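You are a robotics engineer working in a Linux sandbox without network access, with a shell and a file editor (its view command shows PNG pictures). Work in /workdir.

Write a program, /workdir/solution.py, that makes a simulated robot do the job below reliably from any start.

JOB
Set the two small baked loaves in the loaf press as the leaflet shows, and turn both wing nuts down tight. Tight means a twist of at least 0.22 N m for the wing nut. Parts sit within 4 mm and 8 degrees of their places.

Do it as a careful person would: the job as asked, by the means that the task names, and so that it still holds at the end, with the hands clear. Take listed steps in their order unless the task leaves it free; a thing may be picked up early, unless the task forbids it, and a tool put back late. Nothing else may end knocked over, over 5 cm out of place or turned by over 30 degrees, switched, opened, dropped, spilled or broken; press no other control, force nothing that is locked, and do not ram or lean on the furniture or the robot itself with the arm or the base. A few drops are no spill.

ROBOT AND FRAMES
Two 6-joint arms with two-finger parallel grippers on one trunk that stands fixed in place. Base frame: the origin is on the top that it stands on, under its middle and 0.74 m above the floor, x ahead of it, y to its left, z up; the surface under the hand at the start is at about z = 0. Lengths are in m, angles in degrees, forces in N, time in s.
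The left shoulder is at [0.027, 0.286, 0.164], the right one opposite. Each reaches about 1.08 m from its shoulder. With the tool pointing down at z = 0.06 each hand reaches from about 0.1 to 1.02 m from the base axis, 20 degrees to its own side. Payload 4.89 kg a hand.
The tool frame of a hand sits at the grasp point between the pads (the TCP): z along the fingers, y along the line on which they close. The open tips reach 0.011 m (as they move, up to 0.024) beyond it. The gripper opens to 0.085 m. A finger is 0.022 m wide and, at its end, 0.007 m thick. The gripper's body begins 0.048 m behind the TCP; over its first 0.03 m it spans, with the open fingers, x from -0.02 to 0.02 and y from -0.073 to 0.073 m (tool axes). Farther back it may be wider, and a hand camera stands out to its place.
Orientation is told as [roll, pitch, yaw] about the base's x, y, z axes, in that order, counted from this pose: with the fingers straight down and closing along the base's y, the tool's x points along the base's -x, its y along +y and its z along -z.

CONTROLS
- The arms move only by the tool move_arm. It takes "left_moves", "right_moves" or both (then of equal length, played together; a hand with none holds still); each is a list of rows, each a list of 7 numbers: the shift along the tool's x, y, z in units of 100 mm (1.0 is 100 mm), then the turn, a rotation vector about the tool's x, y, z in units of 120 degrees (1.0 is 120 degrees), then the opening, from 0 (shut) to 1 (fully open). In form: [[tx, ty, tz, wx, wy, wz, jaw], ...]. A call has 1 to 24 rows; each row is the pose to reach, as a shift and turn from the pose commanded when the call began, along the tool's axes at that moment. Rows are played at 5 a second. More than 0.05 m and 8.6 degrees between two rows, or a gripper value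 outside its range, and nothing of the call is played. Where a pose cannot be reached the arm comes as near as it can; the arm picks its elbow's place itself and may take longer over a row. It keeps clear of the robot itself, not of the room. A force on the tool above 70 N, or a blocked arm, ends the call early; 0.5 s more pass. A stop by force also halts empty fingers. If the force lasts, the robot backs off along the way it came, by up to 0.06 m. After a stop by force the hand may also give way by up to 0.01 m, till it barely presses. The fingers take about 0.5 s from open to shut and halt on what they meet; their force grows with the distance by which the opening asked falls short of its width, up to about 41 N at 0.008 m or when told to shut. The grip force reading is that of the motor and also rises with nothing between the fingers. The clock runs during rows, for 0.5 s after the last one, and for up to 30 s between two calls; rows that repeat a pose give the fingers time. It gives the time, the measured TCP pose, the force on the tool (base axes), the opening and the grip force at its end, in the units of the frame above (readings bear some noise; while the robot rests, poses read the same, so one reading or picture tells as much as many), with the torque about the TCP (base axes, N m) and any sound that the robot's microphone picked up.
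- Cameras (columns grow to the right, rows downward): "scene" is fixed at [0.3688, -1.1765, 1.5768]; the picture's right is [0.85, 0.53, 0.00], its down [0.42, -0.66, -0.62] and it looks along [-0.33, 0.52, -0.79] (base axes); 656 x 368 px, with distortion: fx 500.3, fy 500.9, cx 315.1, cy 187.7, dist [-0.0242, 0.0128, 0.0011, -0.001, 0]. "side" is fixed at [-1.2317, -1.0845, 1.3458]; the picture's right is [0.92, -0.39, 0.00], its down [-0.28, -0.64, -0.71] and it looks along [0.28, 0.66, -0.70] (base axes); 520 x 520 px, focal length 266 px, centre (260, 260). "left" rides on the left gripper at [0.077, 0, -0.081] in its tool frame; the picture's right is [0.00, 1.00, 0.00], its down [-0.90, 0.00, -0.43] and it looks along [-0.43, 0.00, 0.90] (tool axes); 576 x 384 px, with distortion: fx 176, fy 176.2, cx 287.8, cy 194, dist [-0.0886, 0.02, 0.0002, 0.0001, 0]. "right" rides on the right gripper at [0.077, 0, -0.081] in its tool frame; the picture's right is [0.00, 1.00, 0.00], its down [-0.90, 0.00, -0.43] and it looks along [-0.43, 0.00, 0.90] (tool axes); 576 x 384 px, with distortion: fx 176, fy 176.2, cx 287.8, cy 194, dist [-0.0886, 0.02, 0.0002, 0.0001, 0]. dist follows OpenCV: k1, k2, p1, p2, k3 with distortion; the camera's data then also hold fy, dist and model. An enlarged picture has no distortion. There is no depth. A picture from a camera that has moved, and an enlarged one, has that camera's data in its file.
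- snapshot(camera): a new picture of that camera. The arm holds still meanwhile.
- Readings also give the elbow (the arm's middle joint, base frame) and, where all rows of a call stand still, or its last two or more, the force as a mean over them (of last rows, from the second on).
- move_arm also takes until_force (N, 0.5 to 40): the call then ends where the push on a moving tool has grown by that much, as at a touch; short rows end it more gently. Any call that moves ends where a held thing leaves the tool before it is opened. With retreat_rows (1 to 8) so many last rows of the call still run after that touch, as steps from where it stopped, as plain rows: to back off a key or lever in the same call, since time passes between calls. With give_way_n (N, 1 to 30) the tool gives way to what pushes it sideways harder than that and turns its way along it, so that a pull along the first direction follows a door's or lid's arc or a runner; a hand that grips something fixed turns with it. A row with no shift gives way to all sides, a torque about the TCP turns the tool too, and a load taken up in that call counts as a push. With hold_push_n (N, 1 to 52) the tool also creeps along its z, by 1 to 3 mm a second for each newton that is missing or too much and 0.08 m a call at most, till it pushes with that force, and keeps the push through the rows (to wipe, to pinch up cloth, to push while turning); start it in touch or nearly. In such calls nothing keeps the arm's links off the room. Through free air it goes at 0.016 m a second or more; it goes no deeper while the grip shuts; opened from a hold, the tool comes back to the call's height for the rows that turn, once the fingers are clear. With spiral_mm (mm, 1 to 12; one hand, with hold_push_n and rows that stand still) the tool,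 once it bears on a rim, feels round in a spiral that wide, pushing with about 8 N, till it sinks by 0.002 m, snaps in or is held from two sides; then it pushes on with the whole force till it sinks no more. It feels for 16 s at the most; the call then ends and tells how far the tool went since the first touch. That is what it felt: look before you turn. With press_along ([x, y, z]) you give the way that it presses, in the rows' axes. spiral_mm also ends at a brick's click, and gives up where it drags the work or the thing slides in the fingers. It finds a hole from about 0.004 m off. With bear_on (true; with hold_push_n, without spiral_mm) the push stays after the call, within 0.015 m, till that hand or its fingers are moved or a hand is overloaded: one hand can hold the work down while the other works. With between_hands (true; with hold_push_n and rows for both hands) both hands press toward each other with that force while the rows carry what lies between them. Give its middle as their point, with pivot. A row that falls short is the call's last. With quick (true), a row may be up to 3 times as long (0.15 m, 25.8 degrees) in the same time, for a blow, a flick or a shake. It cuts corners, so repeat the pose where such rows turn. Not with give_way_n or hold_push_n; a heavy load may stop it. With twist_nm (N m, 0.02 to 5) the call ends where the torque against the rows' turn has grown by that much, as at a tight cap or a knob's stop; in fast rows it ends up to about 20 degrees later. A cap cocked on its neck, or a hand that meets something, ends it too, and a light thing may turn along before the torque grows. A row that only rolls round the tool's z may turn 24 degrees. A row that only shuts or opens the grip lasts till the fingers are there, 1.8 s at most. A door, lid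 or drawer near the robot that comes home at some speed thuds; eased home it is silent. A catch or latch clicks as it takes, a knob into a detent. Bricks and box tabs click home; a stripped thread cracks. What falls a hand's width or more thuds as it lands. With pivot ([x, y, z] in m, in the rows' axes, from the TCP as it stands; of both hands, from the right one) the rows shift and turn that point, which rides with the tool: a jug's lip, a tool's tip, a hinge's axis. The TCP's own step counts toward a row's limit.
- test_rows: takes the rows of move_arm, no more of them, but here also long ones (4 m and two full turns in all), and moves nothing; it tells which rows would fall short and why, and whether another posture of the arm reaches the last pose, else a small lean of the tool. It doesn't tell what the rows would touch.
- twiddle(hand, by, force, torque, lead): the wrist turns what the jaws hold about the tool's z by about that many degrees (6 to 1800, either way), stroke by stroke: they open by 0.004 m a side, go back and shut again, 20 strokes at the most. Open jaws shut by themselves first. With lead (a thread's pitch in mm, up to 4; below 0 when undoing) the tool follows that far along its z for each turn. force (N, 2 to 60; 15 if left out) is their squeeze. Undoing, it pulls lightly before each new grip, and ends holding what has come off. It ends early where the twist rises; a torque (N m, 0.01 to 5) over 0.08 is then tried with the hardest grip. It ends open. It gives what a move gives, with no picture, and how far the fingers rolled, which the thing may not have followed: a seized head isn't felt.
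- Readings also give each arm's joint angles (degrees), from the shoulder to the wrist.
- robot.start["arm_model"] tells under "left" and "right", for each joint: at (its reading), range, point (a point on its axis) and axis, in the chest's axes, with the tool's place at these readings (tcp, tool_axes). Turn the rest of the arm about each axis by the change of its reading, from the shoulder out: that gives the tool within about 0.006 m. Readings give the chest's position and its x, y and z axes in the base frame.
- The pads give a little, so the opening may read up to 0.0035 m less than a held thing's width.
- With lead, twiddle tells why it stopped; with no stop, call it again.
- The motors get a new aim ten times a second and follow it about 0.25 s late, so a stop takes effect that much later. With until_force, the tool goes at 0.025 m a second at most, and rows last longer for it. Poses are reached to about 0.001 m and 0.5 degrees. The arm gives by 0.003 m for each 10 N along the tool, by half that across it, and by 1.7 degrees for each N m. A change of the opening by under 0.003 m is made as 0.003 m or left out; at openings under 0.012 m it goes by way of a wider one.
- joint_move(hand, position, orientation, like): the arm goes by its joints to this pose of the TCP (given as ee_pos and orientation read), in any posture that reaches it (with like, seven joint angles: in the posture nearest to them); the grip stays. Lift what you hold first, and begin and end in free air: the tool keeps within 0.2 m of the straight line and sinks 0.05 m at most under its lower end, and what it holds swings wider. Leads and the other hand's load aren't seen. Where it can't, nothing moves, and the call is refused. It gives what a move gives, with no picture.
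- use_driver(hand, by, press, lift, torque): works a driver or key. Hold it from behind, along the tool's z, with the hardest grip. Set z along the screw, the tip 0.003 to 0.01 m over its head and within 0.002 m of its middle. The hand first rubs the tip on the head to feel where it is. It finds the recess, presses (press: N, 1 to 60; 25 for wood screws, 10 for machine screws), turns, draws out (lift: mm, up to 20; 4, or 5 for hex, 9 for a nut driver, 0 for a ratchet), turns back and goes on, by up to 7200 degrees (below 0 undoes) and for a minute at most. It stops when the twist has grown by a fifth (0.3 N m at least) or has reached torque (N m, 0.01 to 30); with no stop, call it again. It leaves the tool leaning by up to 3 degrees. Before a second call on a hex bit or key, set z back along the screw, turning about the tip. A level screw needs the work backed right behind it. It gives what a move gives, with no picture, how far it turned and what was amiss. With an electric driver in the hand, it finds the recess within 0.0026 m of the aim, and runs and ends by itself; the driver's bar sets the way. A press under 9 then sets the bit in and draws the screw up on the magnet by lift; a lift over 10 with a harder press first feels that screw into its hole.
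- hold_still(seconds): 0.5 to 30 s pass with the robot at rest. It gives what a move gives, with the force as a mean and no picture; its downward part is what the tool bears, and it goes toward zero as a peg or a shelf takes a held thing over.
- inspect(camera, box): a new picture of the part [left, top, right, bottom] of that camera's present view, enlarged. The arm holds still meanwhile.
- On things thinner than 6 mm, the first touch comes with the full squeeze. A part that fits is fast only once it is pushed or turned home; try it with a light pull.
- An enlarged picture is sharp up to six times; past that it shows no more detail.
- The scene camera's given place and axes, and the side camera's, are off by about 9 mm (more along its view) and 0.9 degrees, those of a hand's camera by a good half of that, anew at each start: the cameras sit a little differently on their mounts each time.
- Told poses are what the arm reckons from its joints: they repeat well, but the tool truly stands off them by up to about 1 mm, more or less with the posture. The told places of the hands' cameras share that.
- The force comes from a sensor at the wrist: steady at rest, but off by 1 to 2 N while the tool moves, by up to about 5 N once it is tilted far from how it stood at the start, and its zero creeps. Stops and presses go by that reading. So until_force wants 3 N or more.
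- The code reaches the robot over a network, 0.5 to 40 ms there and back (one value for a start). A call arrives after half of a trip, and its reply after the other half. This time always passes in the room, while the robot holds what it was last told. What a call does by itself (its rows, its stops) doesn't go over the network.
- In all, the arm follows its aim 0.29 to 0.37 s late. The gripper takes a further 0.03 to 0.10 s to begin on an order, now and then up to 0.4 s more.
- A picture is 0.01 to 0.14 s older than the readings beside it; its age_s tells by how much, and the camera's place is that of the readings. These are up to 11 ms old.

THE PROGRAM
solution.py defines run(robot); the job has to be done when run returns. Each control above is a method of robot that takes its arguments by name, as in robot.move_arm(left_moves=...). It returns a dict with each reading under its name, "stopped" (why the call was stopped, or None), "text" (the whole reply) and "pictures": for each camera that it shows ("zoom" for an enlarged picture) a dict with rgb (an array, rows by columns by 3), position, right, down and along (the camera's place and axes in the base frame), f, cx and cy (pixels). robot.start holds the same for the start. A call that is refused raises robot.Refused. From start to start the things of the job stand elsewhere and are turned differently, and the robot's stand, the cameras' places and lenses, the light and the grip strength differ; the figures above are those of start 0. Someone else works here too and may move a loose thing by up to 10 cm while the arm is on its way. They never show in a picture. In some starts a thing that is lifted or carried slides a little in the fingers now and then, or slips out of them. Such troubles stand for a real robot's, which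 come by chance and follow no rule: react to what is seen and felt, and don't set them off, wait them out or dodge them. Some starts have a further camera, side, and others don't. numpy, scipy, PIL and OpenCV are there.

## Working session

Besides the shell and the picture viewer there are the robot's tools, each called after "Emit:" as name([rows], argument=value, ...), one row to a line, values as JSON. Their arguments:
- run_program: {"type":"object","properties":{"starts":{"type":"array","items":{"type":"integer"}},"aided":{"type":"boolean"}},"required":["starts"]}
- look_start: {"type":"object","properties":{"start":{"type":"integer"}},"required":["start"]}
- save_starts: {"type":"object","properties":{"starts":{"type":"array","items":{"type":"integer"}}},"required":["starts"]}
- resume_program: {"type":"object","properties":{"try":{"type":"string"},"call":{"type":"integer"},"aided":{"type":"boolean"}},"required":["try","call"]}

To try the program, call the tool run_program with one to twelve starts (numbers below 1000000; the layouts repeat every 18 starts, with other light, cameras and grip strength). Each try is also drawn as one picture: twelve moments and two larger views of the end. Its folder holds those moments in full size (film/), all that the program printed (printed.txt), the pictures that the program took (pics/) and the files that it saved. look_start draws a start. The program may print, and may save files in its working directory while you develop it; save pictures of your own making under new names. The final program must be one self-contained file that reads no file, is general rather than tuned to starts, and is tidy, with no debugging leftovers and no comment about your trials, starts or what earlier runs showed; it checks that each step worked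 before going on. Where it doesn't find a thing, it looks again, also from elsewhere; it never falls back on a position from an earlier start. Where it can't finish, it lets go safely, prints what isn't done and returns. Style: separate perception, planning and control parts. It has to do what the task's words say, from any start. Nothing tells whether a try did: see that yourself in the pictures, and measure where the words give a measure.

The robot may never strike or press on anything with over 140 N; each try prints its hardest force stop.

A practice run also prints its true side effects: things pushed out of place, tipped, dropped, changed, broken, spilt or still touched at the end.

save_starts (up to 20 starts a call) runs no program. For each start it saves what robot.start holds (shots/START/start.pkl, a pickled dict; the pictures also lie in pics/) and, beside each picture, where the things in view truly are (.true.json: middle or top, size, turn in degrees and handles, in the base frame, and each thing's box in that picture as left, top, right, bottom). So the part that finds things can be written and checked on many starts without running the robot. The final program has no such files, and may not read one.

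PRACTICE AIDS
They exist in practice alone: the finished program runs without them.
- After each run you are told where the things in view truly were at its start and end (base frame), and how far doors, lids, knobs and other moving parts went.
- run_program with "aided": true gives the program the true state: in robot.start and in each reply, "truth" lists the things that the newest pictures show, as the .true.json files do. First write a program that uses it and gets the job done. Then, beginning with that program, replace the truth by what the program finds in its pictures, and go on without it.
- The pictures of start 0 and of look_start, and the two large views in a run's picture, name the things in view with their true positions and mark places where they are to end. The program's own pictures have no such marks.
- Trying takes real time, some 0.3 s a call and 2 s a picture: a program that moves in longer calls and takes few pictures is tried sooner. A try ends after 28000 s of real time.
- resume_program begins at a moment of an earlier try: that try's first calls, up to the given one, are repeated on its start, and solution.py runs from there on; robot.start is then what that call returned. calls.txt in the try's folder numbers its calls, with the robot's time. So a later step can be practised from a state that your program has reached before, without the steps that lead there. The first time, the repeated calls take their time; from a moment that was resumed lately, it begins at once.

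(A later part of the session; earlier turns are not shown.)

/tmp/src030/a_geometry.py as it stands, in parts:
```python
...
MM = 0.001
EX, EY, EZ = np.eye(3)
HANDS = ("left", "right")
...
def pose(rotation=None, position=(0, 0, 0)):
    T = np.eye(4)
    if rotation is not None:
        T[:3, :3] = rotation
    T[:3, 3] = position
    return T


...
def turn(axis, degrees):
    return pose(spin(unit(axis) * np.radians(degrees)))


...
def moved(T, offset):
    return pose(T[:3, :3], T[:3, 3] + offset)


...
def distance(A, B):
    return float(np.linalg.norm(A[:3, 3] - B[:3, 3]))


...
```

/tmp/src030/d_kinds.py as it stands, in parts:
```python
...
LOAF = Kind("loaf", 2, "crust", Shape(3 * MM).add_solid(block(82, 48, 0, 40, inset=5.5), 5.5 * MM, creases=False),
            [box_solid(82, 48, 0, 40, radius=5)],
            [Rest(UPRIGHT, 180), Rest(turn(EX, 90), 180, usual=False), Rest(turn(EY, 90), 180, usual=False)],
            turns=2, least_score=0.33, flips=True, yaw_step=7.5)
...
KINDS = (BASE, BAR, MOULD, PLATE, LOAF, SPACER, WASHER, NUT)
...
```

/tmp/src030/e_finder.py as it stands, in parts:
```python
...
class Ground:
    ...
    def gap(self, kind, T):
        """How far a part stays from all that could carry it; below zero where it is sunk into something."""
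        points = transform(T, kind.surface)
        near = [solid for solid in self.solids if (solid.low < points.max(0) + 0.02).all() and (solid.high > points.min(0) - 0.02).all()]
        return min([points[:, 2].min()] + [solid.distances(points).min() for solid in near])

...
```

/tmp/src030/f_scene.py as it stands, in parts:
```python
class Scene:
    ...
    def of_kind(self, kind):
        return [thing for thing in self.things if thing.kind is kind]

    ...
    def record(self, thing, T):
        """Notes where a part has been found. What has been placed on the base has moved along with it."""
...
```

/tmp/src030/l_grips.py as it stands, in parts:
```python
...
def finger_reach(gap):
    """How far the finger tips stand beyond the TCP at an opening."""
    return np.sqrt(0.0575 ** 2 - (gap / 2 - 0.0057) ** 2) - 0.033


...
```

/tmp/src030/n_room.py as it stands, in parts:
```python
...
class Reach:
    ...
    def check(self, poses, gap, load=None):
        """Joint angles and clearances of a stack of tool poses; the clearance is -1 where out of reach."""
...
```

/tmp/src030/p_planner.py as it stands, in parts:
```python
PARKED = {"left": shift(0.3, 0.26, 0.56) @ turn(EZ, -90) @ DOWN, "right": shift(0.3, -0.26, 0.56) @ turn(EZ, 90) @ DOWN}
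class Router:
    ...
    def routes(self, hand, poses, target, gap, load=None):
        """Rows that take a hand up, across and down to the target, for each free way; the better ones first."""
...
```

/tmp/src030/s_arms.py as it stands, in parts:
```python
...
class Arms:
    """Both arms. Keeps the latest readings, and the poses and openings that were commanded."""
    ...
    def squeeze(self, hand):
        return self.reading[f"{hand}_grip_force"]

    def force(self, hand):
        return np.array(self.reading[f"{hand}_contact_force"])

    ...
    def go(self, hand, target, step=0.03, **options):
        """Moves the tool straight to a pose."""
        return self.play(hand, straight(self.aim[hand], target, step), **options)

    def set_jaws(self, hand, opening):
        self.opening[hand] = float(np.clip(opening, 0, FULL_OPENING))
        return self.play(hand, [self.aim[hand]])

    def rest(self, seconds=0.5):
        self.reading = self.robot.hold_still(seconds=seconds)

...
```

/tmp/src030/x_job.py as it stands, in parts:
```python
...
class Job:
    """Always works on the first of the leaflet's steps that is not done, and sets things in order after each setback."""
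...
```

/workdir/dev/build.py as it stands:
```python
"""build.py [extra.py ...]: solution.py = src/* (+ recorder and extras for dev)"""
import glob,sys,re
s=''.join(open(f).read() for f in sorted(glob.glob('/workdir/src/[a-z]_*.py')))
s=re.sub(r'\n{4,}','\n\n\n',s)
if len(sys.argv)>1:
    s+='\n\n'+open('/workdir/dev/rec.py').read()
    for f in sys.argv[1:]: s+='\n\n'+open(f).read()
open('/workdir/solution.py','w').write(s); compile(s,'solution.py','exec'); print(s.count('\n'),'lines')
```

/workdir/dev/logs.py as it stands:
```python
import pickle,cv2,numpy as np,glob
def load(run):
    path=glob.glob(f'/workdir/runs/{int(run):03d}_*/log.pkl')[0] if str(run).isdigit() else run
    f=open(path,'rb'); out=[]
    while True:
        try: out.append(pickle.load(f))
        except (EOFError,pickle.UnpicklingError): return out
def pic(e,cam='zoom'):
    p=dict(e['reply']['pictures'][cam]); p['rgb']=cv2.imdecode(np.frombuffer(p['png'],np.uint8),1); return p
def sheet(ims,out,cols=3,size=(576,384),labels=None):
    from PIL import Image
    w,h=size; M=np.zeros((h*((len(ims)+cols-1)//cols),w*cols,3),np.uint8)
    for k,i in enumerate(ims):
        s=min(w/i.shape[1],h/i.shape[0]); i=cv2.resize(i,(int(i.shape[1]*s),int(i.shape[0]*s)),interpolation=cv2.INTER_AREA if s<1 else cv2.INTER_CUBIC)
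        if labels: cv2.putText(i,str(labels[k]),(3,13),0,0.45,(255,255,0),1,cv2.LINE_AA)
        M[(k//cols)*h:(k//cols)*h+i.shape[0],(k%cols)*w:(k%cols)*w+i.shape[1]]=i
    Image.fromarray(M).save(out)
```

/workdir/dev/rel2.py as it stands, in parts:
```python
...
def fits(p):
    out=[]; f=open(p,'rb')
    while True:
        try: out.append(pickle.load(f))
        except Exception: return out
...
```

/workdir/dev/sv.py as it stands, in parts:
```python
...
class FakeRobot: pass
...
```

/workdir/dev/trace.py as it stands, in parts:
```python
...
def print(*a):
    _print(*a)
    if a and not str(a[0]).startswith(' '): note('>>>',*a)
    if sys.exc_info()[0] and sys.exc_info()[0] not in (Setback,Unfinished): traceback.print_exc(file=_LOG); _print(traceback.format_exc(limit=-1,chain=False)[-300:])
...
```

View /workdir/runs/030_start91/film.png

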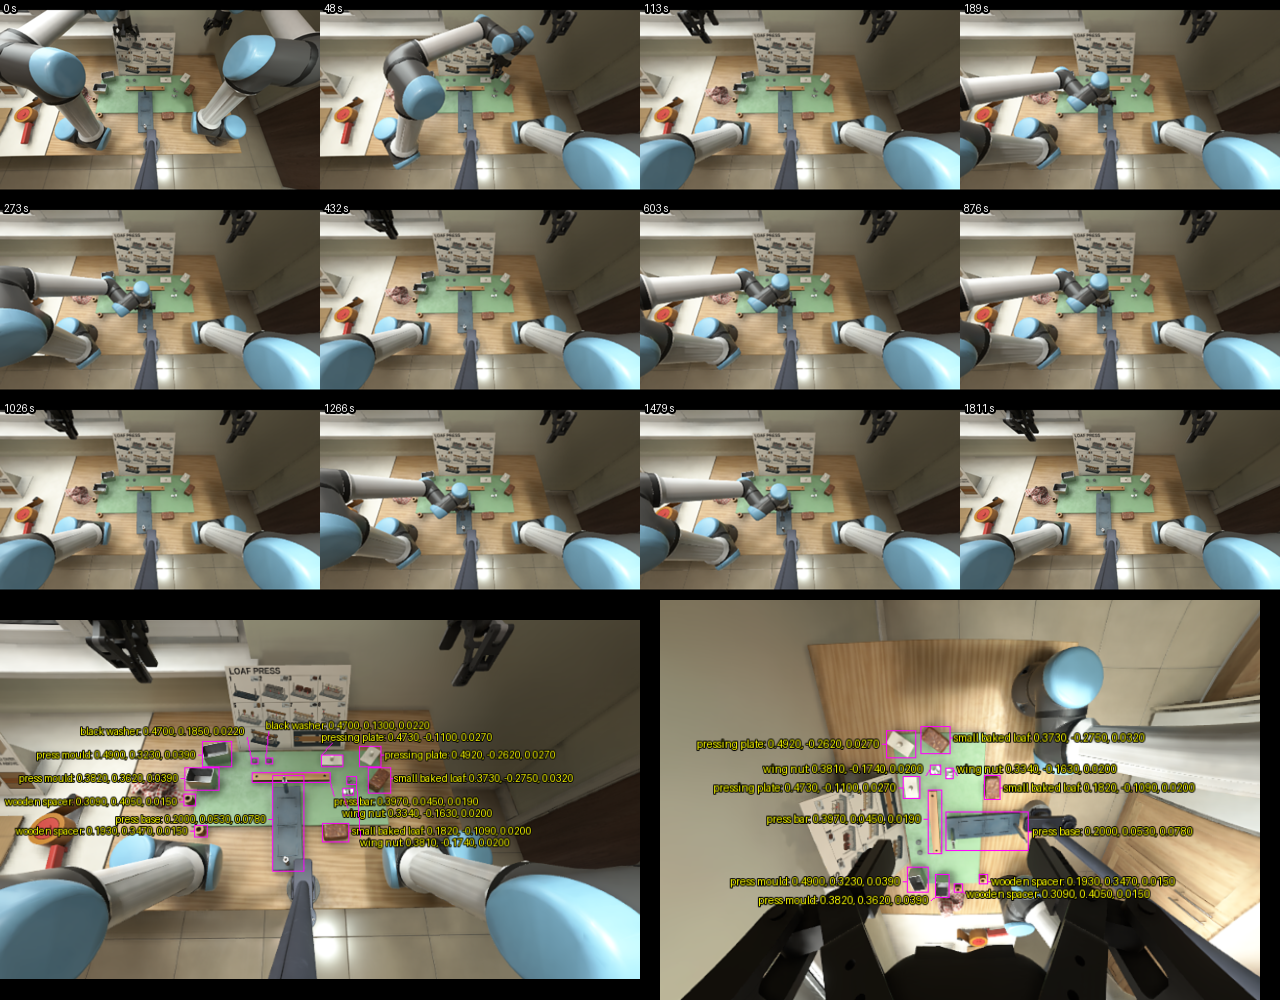

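```bash
cd /workdir && cat > /tmp/b1.py <<'EOF'
import sys,glob,numpy as np; sys.path.insert(0,'dev')
from logs import load
for p in sorted(glob.glob('runs/0[23]*/notes.txt')):
    T=open(p).read()
    if 'PICK base' not in T: continue
    L=load(p.replace('notes.txt','log.pkl')); k=0
    for i,e in enumerate(L):
        for h in ('left','right'):
            m=e['kw'].get(h+'_moves'); r=e['reply']
            if m and len(m)==1 and m[0][6]==0 and abs(r[h+'_finger_gap']-.066)<.003:
                b=[t for t in (r.get('truth') or L[i-4]['reply'].get('truth') or []) if t['name']=='press base']
                n=L[i+1]['reply']; k+=1
                if k<4: print(p[5:-10],i,h,'N',r[h+'_grip_force'],'tcp z',r[h+'_ee_pos'][2],'base z',b and b[0]['centre'][2],b and b[0]['tilt'],'d',b and round((r[h+'_ee_pos'][2]-b[0]['centre'][2])*1e3,1),'after lift',n[h+'_finger_gap'],n[h+'_contact_force'],n[h+'_ft_torque'])
EOF
python3 /tmp/b1.py
```

```text
027_start54 95 left N 41.4 tcp z 0.0466 base z 0.078 10 d -31.4 after lift 0.0659 [0.6, 0.1, -15.5] [-0.02, 0.13, 0.01]
027_start57 95 left N 27.2 tcp z 0.0453 base z 0.077 10 d -31.7 after lift 0.0659 [-0.5, -0.2, -15.8] [-0.01, -0.04, -0.02]
027_start62 92 right N 40.0 tcp z 0.0465 base z 0.077 5 d -30.5 after lift 0.0659 [-0.2, -0.7, -14.6] [0.09, -0.01, 0.01]
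027_start66 92 right N 18.1 tcp z 0.0465 base z 0.078 8 d -31.5 after lift 0.066 [-0.3, -0.3, -14.6] [0.07, 0.01, 0.0]
027_start66 128 right N 22.9 tcp z 0.0481 base z 0.08 0 d -31.9 after lift 0.066 [-0.4, -0.2, -15.0] [0.05, -0.05, -0.02]
027_start69 95 left N 34.0 tcp z 0.0448 base z 0.076 5 d -31.2 after lift 0.066 [0.6, 0.0, -14.7] [-0.01, 0.09, -0.03]
027_start70 95 left N 43.4 tcp z 0.0484 base z 0.08 0 d -31.6 after lift 0.066 [0.1, 0.0, -14.7] [0.0, -0.01, 0.01]
029_start87 148 left N 42.8 tcp z 0.0437 base z 0.076 5 d -32.3 after lift 0.0661 [0.7, -0.3, -14.8] [0.02, 0.1, -0.01]
029_start88 95 left N 31.6 tcp z 0.0492 base z 0.08 0 d -30.8 after lift 0.0661 [-0.2, 0.1, -14.5] [-0.02, -0.02, 0.0]
030_start90 96 left N 37.1 tcp z 0.0475 base z 0.078 10 d -30.5 after lift 0.0659 [0.2, -0.5, -15.2] [0.05, 0.06, -0.01]
030_start91 95 left N 19.3 tcp z 0.0471 base z 0.078 1 d -30.9 after lift 0.0 [0.1, 0.2, -0.8] [-0.06, 0.01, -0.02]
030_start91 159 left N 20.1 tcp z 0.047 base z 0.078 1 d -31.0 after lift 0.0 [0.4, 0.2, -0.4] [-0.01, 0.06, -0.01]
030_start91 223 left N 20.0 tcp z 0.0474 base z 0.078 1 d -30.6 after lift 0.0 [-0.2, 0.5, -0.1] [-0.09, -0.03, -0.02]
030_start93 95 left N 37.6 tcp z 0.0458 base z 0.077 10 d -31.2 after lift 0.066 [-0.4, 0.1, -14.0] [-0.04, 0.0, -0.04]
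030_start98 92 right N 26.0 tcp z 0.0452 base z 0.077 5 d -31.8 after lift 0.0659 [0.1, 0.2, -14.4] [-0.03, 0.04, 0.0]
```

```bash
cd /workdir && cat dev/rec.py && sed -n 88,96p runs/030_start91/calls.txt | cut -c1-150 && cat > /tmp/x1.py <<'EOF'
np.set_printoptions(precision=1,suppress=True,linewidth=200)
def run(robot):
    A=Arms(robot); h='left'; T0=A.aim[h].copy()
    def st(s):
        b=[t for t in A.reading.get('truth') or [] if t['name']=='press base']
        print(s,'dz',round((A.pose(h)-T0)[2,3]*1e3,1),'gap',round(A.gap(h)*1e3,1),'N',A.squeeze(h),'F',A.force(h),b and (b[0]['centre'],b[0]['tilt']))
    def trial(name,T,w,back):
        A.set_jaws(h,w+0.004); A.go(h,moved(T,0.004*EZ))
        A.go(h,moved(T,-0.008*EZ),0.001,until_force=4); st(name+' touch'); A.rest(); st('rest')
        A.go(h,moved(A.pose(h),back*EZ)); A.set_jaws(h,w-.003); A.set_jaws(h,0); st('shut'); A.rest(1); st('rest')
        low=A.aim[h].copy()
        for k in (2,4,8,14):
            if A.go(h,moved(low,k*MM*EZ),0.001): st('stopped'); break
            st(f'lift {k}')
        else:
            for k in range(3): A.rest(3); st('hold')
        A.go(h,moved(low,0.001*EZ),0.002,until_force=20); A.set_jaws(h,w+.012); A.go(h,moved(T,0.03*EZ))
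    trial('ridges',T0,0.066,0.0004)
    T1=moved(T0,EZ*(finger_reach(.010)-finger_reach(.066)))@turn(EZ,90)
    A.set_jaws(h,0.02); A.go(h,moved(T1,0.03*EZ)); trial('cross',T1,0.010,0.0004)
EOF
python3 dev/build.py /tmp/x1.py
```

```text
class Recorder:
    """dev only: logs every call and reply to log.pkl (pictures as PNG bytes)"""
    def __init__(s,robot):
        s._r=robot; s.start=robot.start; s.Refused=robot.Refused; s.f=open('log.pkl','wb'); s.tag=None; s.n=0; s.truth=[]; s.last={}; s.truths=[]
        s._put('start',{},robot.start)
    def _put(s,name,kw,r):
        import pickle,cv2
        q={k:v for k,v in r.items() if k!='pictures'}
        if r.get('pictures'): s.truth=r.get('truth') or []; s.truths.append(s.truth)
        s.text=r.get('text','')
        if 't' in r: s.last=q
        q['pictures']={c:{**{k:v for k,v in p.items() if k!='rgb'},'png':cv2.imencode('.png',p['rgb'])[1].tobytes()} for c,p in r.get('pictures',{}).items()}
        pickle.dump(dict(name=name,kw=kw,reply=q,tag=s.tag,n=s.n),s.f); s.f.flush(); s.n+=1
    def __getattr__(s,name):
        def call(**kw):
            r=getattr(s._r,name)(**kw); s._put(name,kw,r); return r
        return call
88 119.8 s move_arm
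89 123.1 s move_arm
90 124.1 s hold_still
91 124.2 s inspect
92 125.4 s move_arm
93 126.5 s move_arm
94 127.4 s move_arm
95 128.3 s move_arm
96 129.5 s move_arm
2686 lines
```

Emit:
resume_program(try="030_start91", call=92, aided=true)

```text
start 91: the program ran to its end; ended at 175 s after 30 calls; force stops 0; side effects: none; picture: runs/031_start91/film.png
truly, at the start (base frame, m): press base middle [0.218, 0.041, 0.078], turned -178.0 degrees; press bar middle [0.397, 0.045, 0.019], turned -90.0 degrees; press mould middle [0.49, 0.323, 0.039], turned -78.0 degrees; small baked loaf middle [0.373, -0.275, 0.032], turned -38.0 degrees; pressing plate middle [0.473, -0.11, 0.027], turned -90.0 degrees; wooden spacer middle [0.309, 0.405, 0.015], turned -107.0 degrees; black washer middle [0.47, 0.185, 0.022], turned -90.0 degrees; press mould middle [0.382, 0.362, 0.039], turned 86.0 degrees; small baked loaf middle [0.182, -0.109, 0.02], turned 94.0 degrees; pressing plate middle [0.492, -0.262, 0.027], turned 144.0 degrees; wooden spacer middle [0.193, 0.347, 0.015], turned 116.0 degrees; black washer middle [0.47, 0.13, 0.022], turned -90.0 degrees; wing nut middle [0.334, -0.165, 0.021], turned 89.0 degrees; wing nut middle [0.378, -0.175, 0.021], turned 34.0 degrees; loaf press leaflet middle [0.625, 0.045, 0.133], turned -90.0 degrees; green board middle [0.365, 0.045, 0.013], turned -90.0 degrees
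truly, at the end (base frame, m): press base middle [0.217, 0.04, 0.078], turned -178.0 degrees; press bar middle [0.397, 0.045, 0.019], turned -90.0 degrees; press mould middle [0.49, 0.323, 0.039], turned -78.0 degrees; small baked loaf middle [0.373, -0.275, 0.032], turned -38.0 degrees; pressing plate middle [0.473, -0.11, 0.027], turned -90.0 degrees; wooden spacer middle [0.309, 0.405, 0.015], turned -107.0 degrees; black washer middle [0.47, 0.185, 0.022], turned -90.0 degrees; press mould middle [0.382, 0.362, 0.039], turned 86.0 degrees; small baked loaf middle [0.182, -0.109, 0.02], turned 94.0 degrees; pressing plate middle [0.492, -0.262, 0.027], turned 144.0 degrees; wooden spacer middle [0.193, 0.347, 0.015], turned 116.0 degrees; black washer middle [0.47, 0.13, 0.022], turned -90.0 degrees; wing nut middle [0.334, -0.162, 0.02], turned 89.0 degrees; wing nut middle [0.38, -0.173, 0.02], turned 34.0 degrees; green board middle [0.365, 0.045, 0.013], turned -90.0 degrees; loaf press leaflet middle [0.626, 0.045, 0.133], turned -90.0 degrees
ridges touch dz -2.8 gap 70.5 N 0.3 F [0.  0.4 0.7] ([0.218, 0.041, 0.078], 1)
rest dz -2.7 gap 70.5 N 0.6 F [-0.1  0.5  0.7] ([0.218, 0.041, 0.078], 1)
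shut dz -1.3 gap 66.0 N 19.5 F [0.5 2.8 1.3] ([0.218, 0.041, 0.078], 1)
rest dz -1.3 gap 66.0 N 19.4 F [0.6 4.8 2.3] ([0.218, 0.041, 0.078], 1)
lift 2 dz -1.3 gap 66.0 N 19.5 F [0.6 5.2 0.1] ([0.218, 0.041, 0.078], 1)
lift 4 dz -1.2 gap 66.0 N 19.5 F [ 1.3  3.4 -6.3] ([0.218, 0.041, 0.078], 1)
stopped dz 10.0 gap 0.0 N 10.0 F [-0.2  1.5  3.3] ([0.217, 0.04, 0.078], 1)
cross touch dz 5.4 gap 13.5 N 0.1 F [0.  0.2 0.4] ([0.217, 0.04, 0.078], 1)
rest dz 5.4 gap 13.5 N 0.0 F [-0.1  0.1  0.7] ([0.217, 0.04, 0.078], 1)
shut dz 5.5 gap 10.0 N 18.9 F [-3.1  0.6  1. ] ([0.218, 0.04, 0.078], 1)
rest dz 5.5 gap 10.0 N 18.9 F [-3.3  0.7  0.9] ([0.218, 0.04, 0.078], 1)
lift 2 dz 5.5 gap 10.0 N 19.1 F [ 0.3 -0.9 -6.8] ([0.218, 0.04, 0.078], 1)
lift 4 dz 5.6 gap 10.0 N 18.9 F [ -0.1  -0.4 -12.7] ([0.217, 0.04, 0.078], 1)
stopped dz 13.3 gap 0.5 N 0.2 F [ 0.   0.2 -0.5] ([0.217, 0.04, 0.078], 1)
```

```bash
cd /workdir && cat src/m_kinematics.py src/n_room.py src/o_paths.py; cat dev/sv.py
```

```text
# ======================================================================================
# Planning: the arms' kinematics and the room that they take
# ======================================================================================

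def spins(axis, radians):
    """Rotation matrices about one axis, for an array of angles."""
    K = np.cross(axis, np.eye(3)).T
    a = np.asarray(radians)[..., None, None]
    return np.eye(3) + np.sin(a) * K + (1 - np.cos(a)) * (K @ K)


def swing(axis, a, b):
    """The angles in radians about the axis that take directions a towards directions b."""
    return np.arctan2(np.cross(a, b) @ axis, (a * b).sum(-1) - (a @ axis) * (b @ axis))


def rotated(R, v):
    return (R @ np.asarray(v)[..., None])[..., 0]


class Kinematics:
    """Closed-form model of a six-joint arm with its elbow up, from the axes that the robot tells."""
    WRIST_BENDS = (20, 160)
    JOINT_MARGIN = 3.0

    def __init__(self, model, chest):
        self.joints = [i for i, axis in enumerate(model["axis"]) if np.any(axis)]
        self.rest = np.array(model["at"])[self.joints]
        self.limits = np.array(model["range"])[self.joints] + [self.JOINT_MARGIN, -self.JOINT_MARGIN]
        self.limits[4] = self.WRIST_BENDS
        self.points = transform(chest, np.array(model["point"])[self.joints])
        self.axes = unit(np.array(model["axis"])[self.joints] @ chest[:3, :3].T)
        self.tool = chest @ pose(Rotation.from_matrix(np.array(model["tool_axes"]).T).as_matrix(), model["tcp"])
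        self.wrist = self.points[4] + self.axes[4] * ((self.points[5] - self.points[4]) @ self.axes[4])
        self.link_of_ball, self.balls = self._link_balls()

    def _link_balls(self):
        foot, shoulder, elbow, hinge, knuckle = self.points[:5]
        inward = unit(knuckle - hinge)
        upper = elbow + inward * ((shoulder - elbow) @ inward)
        links = [(0, foot - 0.1 * EZ, foot + 0.02 * EZ, 0.06, 4),
                 (1, shoulder - 0.1 * inward, shoulder + 0.02 * inward, 0.06, 4), (1, shoulder, upper, 0.05, 12),
                 (2, elbow + 0.02 * inward, elbow + 0.14 * inward, 0.055, 4), (2, elbow, hinge, 0.038, 13),
                 (3, hinge - 0.02 * inward, knuckle, 0.04, 5), (4, knuckle, self.wrist, 0.04, 4)]
        owners = np.concatenate([[link] * count for link, *_, count in links])
        return owners, np.vstack([string_of_balls(*link[1:]) for link in links])

    def motions(self, angles):
        """How each link has moved from its rest, for rows of joint angles: shape (rows, 6, 4, 4)."""
        turns = np.radians(np.atleast_2d(angles) - self.rest)
        chain = np.tile(np.eye(4), (len(turns), 6, 1, 1))
        for i in range(6):
            R = spins(self.axes[i], turns[:, i])
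            chain[:, i, :3, :3], chain[:, i, :3, 3] = R, self.points[i] - R @ self.points[i]
            if i:
                chain[:, i] = chain[:, i - 1] @ chain[:, i]
        return chain

    def poses(self, angles):
        return self.motions(angles)[:, 5] @ self.tool

    def link_centres(self, angles):
        motions = self.motions(angles)[:, self.link_of_ball]
        return rotated(motions[..., :3, :3], self.balls[:, :3]) + motions[..., :3, 3]

    def solve(self, poses):
        """Joint angles for a stack of tool poses, and which of them the arm reaches."""
        (foot, shoulder, elbow, hinge), (up, side, _, hinge_axis, bend_axis, roll_axis) = self.points[:4], self.axes
        motion = poses @ inverse(self.tool)
        R = motion[:, :3, :3]
        wrist = R @ self.wrist + motion[:, :3, 3] - foot
        height, offset = wrist @ up, (self.wrist - foot) @ side
        ahead = np.cross(side, up) * np.sign(np.cross(side, up) @ (self.wrist - foot))
        reach_squared = (wrist ** 2).sum(1) - height ** 2 - offset ** 2
        planar = np.sqrt(np.abs(reach_squared))[:, None] * ahead + offset * side + height[:, None] * up
        pan = swing(up, planar, wrist)
        R = spins(up, -pan) @ R
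        pitch = swing(side, bend_axis, np.cross(side, R @ roll_axis) * np.sign(np.cross(side, roll_axis) @ bend_axis))
        R = spins(side, -pitch) @ R
        bend = swing(bend_axis, roll_axis, R @ roll_axis)
        roll = swing(roll_axis, bend_axis, spins(bend_axis, -bend) @ R @ bend_axis)
        span = foot + planar - spins(side, pitch) @ (self.wrist - hinge) - shoulder
        upper, fore, span = (v - (v @ side)[..., None] * side for v in (elbow - shoulder, hinge - elbow, span))
        cosine = ((span ** 2).sum(1) - upper @ upper - fore @ fore) / (2 * np.linalg.norm(upper) * np.linalg.norm(fore))
        flex = np.arccos(np.clip(cosine, -1, 1)) - swing(side, upper, fore)
        lift = swing(side, upper + spins(side, flex) @ fore, span)
        turns = np.c_[pan, lift, flex, (pitch - lift - flex) * np.sign(hinge_axis @ side), bend, roll]
        middle = self.limits.mean(1)
        angles = (self.rest + np.degrees(turns) - middle + 180) % 360 - 180 + middle
        within = ((angles >= self.limits[:, 0]) & (angles <= self.limits[:, 1])).all(1)
        return angles, within & (reach_squared > 0.05 ** 2) & (np.abs(cosine) < 0.97)


@functools.lru_cache(256)
def hand_balls(gap):
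    """Balls that fill the gripper at an opening, in the tool frame: those of its body, then the fingers'."""
    y, z = gap / 2 / MM, finger_reach(gap) / MM
    body = [(0, 0, -120, 42), (0, 0, -155, 41), (0, 0, -190, 41), (0, 0, -225, 44), (0, 0, -260, 46),
            (80, 0, -99, 20), (52, 0, -115, 13), (-42, 0, -96, 18), (-42, 0, -112, 18),
            (0, 9, -68, 21), (0, -9, -68, 21), (0, 24, -88, 21), (0, -24, -88, 21)]
    finger = [(x, y + 3.5, z - back, 3.7) for x in (-7.5, 0, 7.5) for back in (3.7, 10, 17, 25, 33)]
    finger += [(x, y + out, z, 0) for x in (-10.5, 10.5) for out in (0, 7)]
    finger += [(0, y + 7, z - back, 7) for back in (13, 24, 35)]
    for x in (-1, 1):
        finger += list(string_of_balls((5 * x, y + 25, z - 51), (5 * x, 61, -85), 10, 4))
        finger += list(string_of_balls((11 * x, y + 9, z - 46), (11 * x, 13, -77), 9, 4))
    return MM * np.array(body), MM * np.vstack([finger, np.array(finger) * [1, -1, 1, 1]])


class Room:
    """The solids and balls that a moving arm has to keep clear of."""
    FAR = 0.03

    def __init__(self, solids, balls):
        self.solids, self.balls = solids, balls

    def clearance(self, centres, radii, floor=0.0):
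        """For each row of balls, its least distance from anything in the room, up to FAR."""
        gaps = np.minimum(centres[..., 2] - radii - floor, self.FAR)
        low, high = centres.min((0, 1)) - radii.max() - self.FAR, centres.max((0, 1)) + radii.max() + self.FAR
        radii = np.broadcast_to(radii, gaps.shape)
        for solid in self.solids:
            if (solid.low < high).all() and (solid.high > low).all():
                near = centres[..., 2] - radii < solid.high[2] + self.FAR
                gaps[near] = np.minimum(gaps[near], solid.distances(centres[near]) - radii[near])
        for ball in self.balls:
            if (ball[:3] - ball[3] < high).all() and (ball[:3] + ball[3] > low).all():
                gaps = np.minimum(gaps, np.linalg.norm(centres - ball[:3], axis=-1) - ball[3] - radii)
        return gaps.min(1)


def placed_balls(poses, balls):
    return np.einsum("nij,mj->nmi", poses[:, :3, :3], balls[:, :3]) + poses[:, None, :3, 3]


def ball_gaps(centres, radii, other_centres, other_radii):
    """Row by row, the least distance between two sets of balls."""
    squares = (centres ** 2).sum(-1)[:, :, None] + (other_centres ** 2).sum(-1)[:, None] - 2 * centres @ other_centres.swapaxes(1, 2)
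    return (np.sqrt(np.abs(squares)) - radii[:, None] - other_radii).min((1, 2))


@functools.lru_cache(1)
def open_hand_balls():
    """A few balls that fill the fully open hand: those of the gripper, then those of the wrist behind it."""
    body, fingers = hand_balls(FULL_OPENING)
    balls = np.vstack([body, fingers[fingers[:, 3] > 5 * MM]])
    return balls[balls[:, 2] > -0.14], balls[balls[:, 2] <= -0.14]


class Reach:
    """Tells where one arm can go in a room."""
    ARM_MARGIN, BODY_MARGIN = 16 * MM, 2 * MM
    SELF_MARGIN = 26 * MM  # the robot will not bring its own parts any nearer to each other
    BLOCKED = -2 * MM

    def __init__(self, kinematics, room, floor):
        self.kinematics, self.room = kinematics, room
        self.floor = floor  # the height that the hand and its load have to stay above

    def check(self, poses, gap, load=None):
        """Joint angles and clearances of a stack of tool poses; the clearance is -1 where out of reach."""
        angles, reached = self.kinematics.solve(poses)
        clearance = np.where(reached, Room.FAR, -1.0)
        body, fingers = hand_balls(round(gap, 3))
        for balls in (fingers, body + [0, 0, 0, self.BODY_MARGIN], load):
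            alive = clearance > self.BLOCKED
            if balls is not None and alive.any():
                gaps = self.room.clearance(placed_balls(poses[alive], balls), balls[:, 3], self.floor)
                clearance[alive] = np.minimum(clearance[alive], gaps)
        alive = clearance > self.BLOCKED
        if alive.any():
            clearance[alive] = np.minimum(clearance[alive], self._arm_clearance(angles[alive], poses[alive], load))
        return angles, clearance

    def _arm_clearance(self, angles, poses, load):
        """How far the arm's links stay from the room, from each other and from the hand and its load."""
        arm = self.kinematics
        link, centres, radii = arm.link_of_ball, arm.link_centres(angles), arm.balls[:, 3]
        gripper, wrist = open_hand_balls()
        pairs = [(placed_balls(poses, gripper), gripper[:, 3] + self.SELF_MARGIN, link < 4),
                 (placed_balls(poses, wrist), wrist[:, 3] + self.SELF_MARGIN, link < 2),
                 (centres[:, link > 2], radii[link > 2] + self.SELF_MARGIN + 8 * MM, link < 2)]
        if load is not None:
            pairs.append((placed_balls(poses, load[::4]), load[::4, 3] + self.ARM_MARGIN, link < 4))
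        gaps = [ball_gaps(places, sizes, centres[:, near], radii[near]) for places, sizes, near in pairs]
        return np.min(gaps + [self.room.clearance(centres[:, link > 0], radii[link > 0] + self.ARM_MARGIN)], 0)


def arm_balls(kinematics, angles):
    """Balls that the other arm has to keep out of, in the base frame."""
    hand = np.vstack(open_hand_balls())
    centres = np.vstack([kinematics.link_centres(angles)[0], placed_balls(kinematics.poses(angles), hand)[0]])
    return np.c_[centres, np.r_[kinematics.balls[:, 3], hand[:, 3]] + Reach.SELF_MARGIN]


def load_balls(kind, in_hand):
    """Points all over a held part, in the tool frame."""
    points = sparse(kind.skin, 8 * MM)
    return np.c_[transform(in_hand, points), np.full(len(points), 2 * MM)]


def eased(rows):
    """Shares of a way, row by row, that start and end at half speed."""
    steps = np.ones(int(np.ceil(max(rows, 1))) + 1)
    steps[[0, -1]] = 0.5
    return np.cumsum(steps) / steps.sum()


def straight(A, B, step=ROW_STEP):
    return list(blend(A, B, eased(max(distance(A, B) / step, turn_between(A, B) / ROW_TURN))))


def by_joints(kinematics, first, last):
    """Rows of tool poses along the way on which all joints turn evenly."""
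    probe = kinematics.poses(np.linspace(first, last, 13))
    rate = max(max(distance(A, B) / ROW_STEP, turn_between(A, B) / ROW_TURN) for A, B in zip(probe, probe[1:]))
    return list(kinematics.poses(first + (last - first) * eased(12 * rate)[:, None]))


def thinned(path, count):
    """At most count poses of a path, evenly spread and ending with its last."""
    return [path[i] for i in np.unique(np.linspace(len(path) - 1, 0, count, endpoint=False).round().astype(int))]


def nearest_on_path(path, T):
    """The pose on a path of rows that is nearest to T."""
    best = []
    for A, B in zip(path, path[1:]):
        way, offset = (difference(end, A) * [1, 1, 1, 0.1, 0.1, 0.1] for end in (B, T))
        share = np.clip(offset @ way / max(way @ way, 1e-12), 0, 1)
        best.append((np.linalg.norm(offset - share * way), blend(A, B, [share])[0]))
    return min(best, key=lambda entry: entry[0])[1]
exec(open('/workdir/dev/dv.py').read())
import json,time
def truth_of(start):
    out={}
    for c in ('scene','left','right','side'):
        try:
            for t in json.load(open(f'/workdir/shots/{start%18}/pics/000_{c}.true.json'))['things']: out[(t['name'],round(t['centre'][0],2),round(t['centre'][1],2))]=t
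        except FileNotFoundError: pass
    return list(out.values())
class FakeRobot: pass
def load_views(path):
    L=load(path); r=FakeRobot(); st=dict(L[0]['reply']); st['pictures']={c:pic(L[0],c) for c in st['pictures']}; r.start=st
    arms=Arms(r); C={h:HandCamera(arms,h) for h in HANDS}; out=[]
    for s in shots(L):
        if s['hand'] not in HANDS: continue
        p=s['pic']; c=C[s['hand']]; tool=pose(c._told_axes(p)@c.told_axes.T,s['ee'][:3,3])
        v=View(p['rgb'],p['f'],(p['cx']-.5,p['cy']-.5),tool,c.mount); v.gap,v.hand,v.tag,v.n=s['gap'],s['hand'],s['tag'],s['n']; v.blockers=[(hand_shape(v.gap),tool)]; out.append(v)
    return out,C,L
def survey_of(start):
    V,C,L=load_views(glob.glob(f'/workdir/runs/008_start{start}/log.pkl')[0])
    S=[v for v in V if v.tag=='survey']; sv=[]
    for k in range(0,len(S),4):
        w=stitched(S[k:k+4]); w.hand=S[k].hand; w.blockers=S[k].blockers; sv.append(w)
    return sv,[v for v in V if v.tag=='cal'],C
STARTS=[18,19,20,21,22,23,24,25,26,30,31,33]
def top(view,z=0.012,res=1e-3,ext=(0.03,0.66,-0.48,0.54)):
    X,Y=np.meshgrid(np.arange(ext[1],ext[0],-res),np.arange(ext[3],ext[2],-res),indexing='ij')
    px=view.project(np.stack([X,Y,X*0+z],-1))[0]; im=sample(view.rgb,px); im[~view.covers(px)]=0; return im
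```

```bash
cd /workdir && python3 - <<'EOF'
import sys; sys.path.insert(0,'dev')
from logs import load
L=load('runs/030_start93/log.pkl')
for i in range(298,328):
    e=L[i]; r=e['reply']; h='right'
    if h+'_ee_pos' in r: print(i,e['name'],r['t'],r[h+'_ee_pos'],r[h+'_orientation'],r[h+'_finger_gap'],r[h+'_contact_force'],r[h+'_joint angles'],r['stopped'])
    else: print(i,e['name'],r['text'][:200] if e['name']!='inspect' else '')
EOF
```

```text
298 test_rows every row is in reach
299 move_arm 341.4 [0.1762, -0.1868, 0.1142] [-15.5, 31.6, 104.4] 0.0853 [-2.0, 1.1, 0.0] [62.5, -13.3, 0.0, 141.3, 114.4, 122.4, -42.3] None
300 hold_still 342.4 [0.1762, -0.1868, 0.1143] [-15.5, 31.5, 104.4] 0.0853 [-2.0, 1.2, 0.3] [62.5, -13.4, 0.0, 141.3, 114.4, 122.4, -42.3] None
301 inspect 
302 move_arm 343.6 [0.1774, -0.1855, 0.1044] [-15.1, 33.6, 105.1] 0.0853 [-1.4, 1.5, 0.1] [63.2, -10.4, 0.0, 141.2, 115.3, 123.4, -41.8] None
303 move_arm 346.9 [0.1898, -0.1802, 0.0477] [-15.1, 33.5, 105.1] 0.0853 [-2.5, 0.9, 0.5] [61.7, 0.3, 0.0, 144.9, 130.7, 123.8, -43.6] None
304 hold_still 347.9 [0.1897, -0.1802, 0.0477] [-15.2, 33.5, 105.1] 0.0853 [-2.5, 1.1, 0.8] [61.7, 0.3, 0.0, 144.9, 130.7, 123.8, -43.6] None
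305 inspect 
306 move_arm 349.1 [0.1918, -0.1806, 0.0426] [-17.4, 37.9, 101.9] 0.0853 [-2.4, 1.1, -0.1] [63.4, 4.3, 0.0, 142.7, 127.1, 126.8, -37.8] None
307 move_arm 350.4 [0.19, -0.1793, 0.0442] [-17.4, 37.9, 101.9] 0.0747 [-2.3, 1.5, 0.4] [63.8, 4.1, 0.0, 142.4, 126.3, 126.6, -37.3] None
308 inspect 
309 move_arm 351.9 [0.19, -0.1797, 0.0651] [-17.4, 37.9, 101.9] 0.0747 [-2.6, 1.3, -1.7] [63.8, 0.3, 0.0, 141.3, 121.4, 126.6, -37.4] None
310 inspect 
311 inspect 
312 move_arm 353.9 [0.1899, -0.1793, 0.1098] [-17.4, 37.8, 101.9] 0.0747 [-1.7, 1.7, -1.3] [63.8, -6.4, 0.0, 137.9, 111.4, 126.6, -37.4] None
313 hold_still 354.9 [0.19, -0.1793, 0.1098] [-17.4, 37.9, 101.9] 0.0747 [-1.8, 1.2, -1.4] [63.8, -6.3, 0.0, 137.8, 111.3, 126.6, -37.4] None
314 inspect 
315 move_arm 367.6 [0.1904, -0.1796, 0.0489] [-17.4, 37.9, 101.9] 0.0747 [-2.6, 0.9, -1.1] [63.7, 3.2, 0.0, 142.2, 125.2, 126.7, -37.4] None
316 inspect 
317 move_arm 368.8 [0.1902, -0.1796, 0.0489] [-17.3, 37.9, 101.9] 0.0853 [-3.3, 0.8, 0.0] [63.8, 3.2, 0.0, 142.2, 125.2, 126.6, -37.4] None
318 move_arm 369.7 [0.1903, -0.1797, 0.0488] [-17.3, 37.9, 101.9] 0.0853 [-3.2, 0.6, -0.1] [63.7, 3.2, 0.0, 142.2, 125.2, 126.6, -37.4] None
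319 move_arm 371.0 [0.19, -0.1796, 0.0941] [-17.4, 37.8, 101.9] 0.0853 [-1.9, 1.0, 0.6] [63.8, -4.3, 0.0, 139.2, 114.8, 126.6, -37.4] None
320 hold_still 372.0 [0.19, -0.1796, 0.0939] [-17.4, 37.9, 101.9] 0.0853 [-2.1, 1.4, 0.5] [63.8, -4.2, 0.0, 139.2, 114.8, 126.6, -37.4] None
321 move_arm 373.2 [0.19, -0.1796, 0.0939] [-17.4, 37.9, 101.9] 0.0853 [-2.0, 0.9, 0.4] [63.8, -4.2, 0.0, 139.2, 114.8, 126.6, -37.4] None
322 move_arm 374.5 [0.19, -0.1795, 0.1388] [-17.4, 37.8, 101.9] 0.0853 [-3.0, 1.7, 0.0] [63.8, -10.0, 0.0, 135.3, 105.3, 126.6, -37.4] None
323 hold_still 375.5 [0.19, -0.1796, 0.1386] [-17.4, 37.9, 101.9] 0.0853 [-2.8, 1.5, -0.4] [63.8, -9.9, 0.0, 135.3, 105.2, 126.6, -37.3] None
324 move_arm 406.4 [0.19, -0.1796, 0.1386] [-17.4, 37.9, 101.9] 0.0853 [-2.5, 1.7, -0.3] [63.8, -9.9, 0.0, 135.3, 105.2, 126.6, -37.3] None
325 move_arm 407.6 [0.1905, -0.1791, 0.184] [-17.4, 37.8, 101.9] 0.0853 [-2.6, 1.3, 0.0] [63.7, -14.2, 0.0, 130.7, 96.5, 126.6, -37.5] None
326 hold_still 408.7 [0.1905, -0.1791, 0.184] [-17.4, 37.9, 101.9] 0.0853 [-2.7, 1.5, 0.4] [63.7, -14.1, 0.0, 130.7, 96.4, 126.7, -37.4] None
327 move_arm 439.6 [0.1905, -0.1791, 0.184] [-17.4, 37.9, 101.9] 0.0853 [-2.6, 1.5, 0.1] [63.7, -14.1, 0.0, 130.7, 96.4, 126.7, -37.4] None
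```

```bash
cd /workdir && cat > dev/stuck.py <<'EOF'
"""state_at(run, n): the scene and the arms as they were at call n"""
import sys,pickle
exec(open('/workdir/dev/sv.py').read())
from logs import load,pic
KN={k.name:k for k in KINDS}
def state_at(run,n):
    L=load(f'/workdir/runs/{run}/log.pkl'); f=open(f'/workdir/runs/{run}/fits.pkl','rb'); F=None
    while True:
        try: x=pickle.load(f)
        except Exception: break
        if x['n']>n: break
        F=x
    r=FakeRobot(); r.start=dict(L[0]['reply']); r.start['pictures']={c:pic(L[0],c) for c in r.start['pictures']}
    r.test_rows=lambda **k:{'text':'every row is in reach'}; r.Refused=KeyboardInterrupt
    job=Job(r); S=job.scene; S.board,S.leaflet=F['board'],F['leaflet']
    for k,T,_ in F['things']: S.record([t for t in S.of_kind(KN[k]) if t.lost][0],T)
    while 'left_ee_pos' not in L[n]['reply']: n-=1
    job.arms.reading=L[n]['reply']; job.arms.aim={h:job.arms.pose(h) for h in HANDS}; job.arms.opening={h:min(job.arms.gap(h),.085) for h in HANDS}
    return job
EOF
cat > /tmp/s1.py <<'EOF'
exec(open('/workdir/dev/stuck.py').read())
np.set_printoptions(precision=1,suppress=True,linewidth=200)
for n in (300,304,309,313,320,323,327,340):
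    job=state_at('030_start93',n); R=job.planner.router; T=job.arms.aim['right']
    loaf=min(job.scene.of_kind(LOAF),key=lambda t:distance(t.pose,T)); loaf.lost=True
    reach=R.reach('right'); P=np.array([moved(T,z*EZ) for z in np.arange(0,.3,.03)])
    print(n,T[:3,3]*1e3,reach.check(P,.085)[1]*1e3,len(list(itertools.islice(R.routes('right',job.arms.aim,PARKED['right'],.085),3))))
EOF
python3 /tmp/s1.py
```

```text
Traceback (most recent call last):
  File "/tmp/s1.py", line 5, in <module>
    loaf=min(job.scene.of_kind(LOAF),key=lambda t:distance(t.pose,T)); loaf.lost=True
  File "/tmp/s1.py", line 5, in <lambda>
    loaf=min(job.scene.of_kind(LOAF),key=lambda t:distance(t.pose,T)); loaf.lost=True
                                                  ~~~~~~~~^^^^^^^^^^
  File "/workdir/src/a_geometry.py", line 78, in distance
    return float(np.linalg.norm(A[:3, 3] - B[:3, 3]))
                                ~^^^^^^^
TypeError: 'NoneType' object is not subscriptable
```

```bash
cd /workdir && sed -i 's/min(job.scene.of_kind(LOAF),/min([t for t in job.scene.of_kind(LOAF) if not t.lost],/' /tmp/s1.py && python3 /tmp/s1.py
```

```text
300 [ 176.2 -186.8  114.3] [10.6 10.6 10.6 10.6 10.6 10.6 10.6 10.6 10.6 10.6] 3
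304 [ 189.7 -180.2   47.7] [10.8 10.8 10.8 10.8 10.8 10.8 10.8 10.8 10.8 10.8] 3
309 [ 190.  -179.7   65.1] [-3.3 -3.3 -3.3 -3.3 -3.3 -3.3 -3.3 -3.3 -3.3 -3.3] 0
313 [ 190.  -179.3  109.8] [-3.4 -3.4 -3.4 -3.4 -3.4 -3.4 -3.4 -3.4 -3.4 -3.4] 0
320 [ 190.  -179.6   93.9] [-3.3 -3.3 -3.3 -3.3 -3.3 -3.3 -3.3 -3.3 -3.3 -3.3] 0
323 [ 190.  -179.6  138.6] [-3.3 -3.3 -3.3 -3.3 -3.3 -3.3 -3.3 -3.3 -3.3 -3.3] 0
327 [ 190.5 -179.1  184. ] [-3.1 -3.1 -3.1 -3.1 -3.1 -3.1 -3.1 -3.1 -3.1 -3.1] 0
340 [ 190.6 -179.1  228.8] [-3. -3. -3. -3. -3. -3. -3. -3. -3. -3.] 0
```

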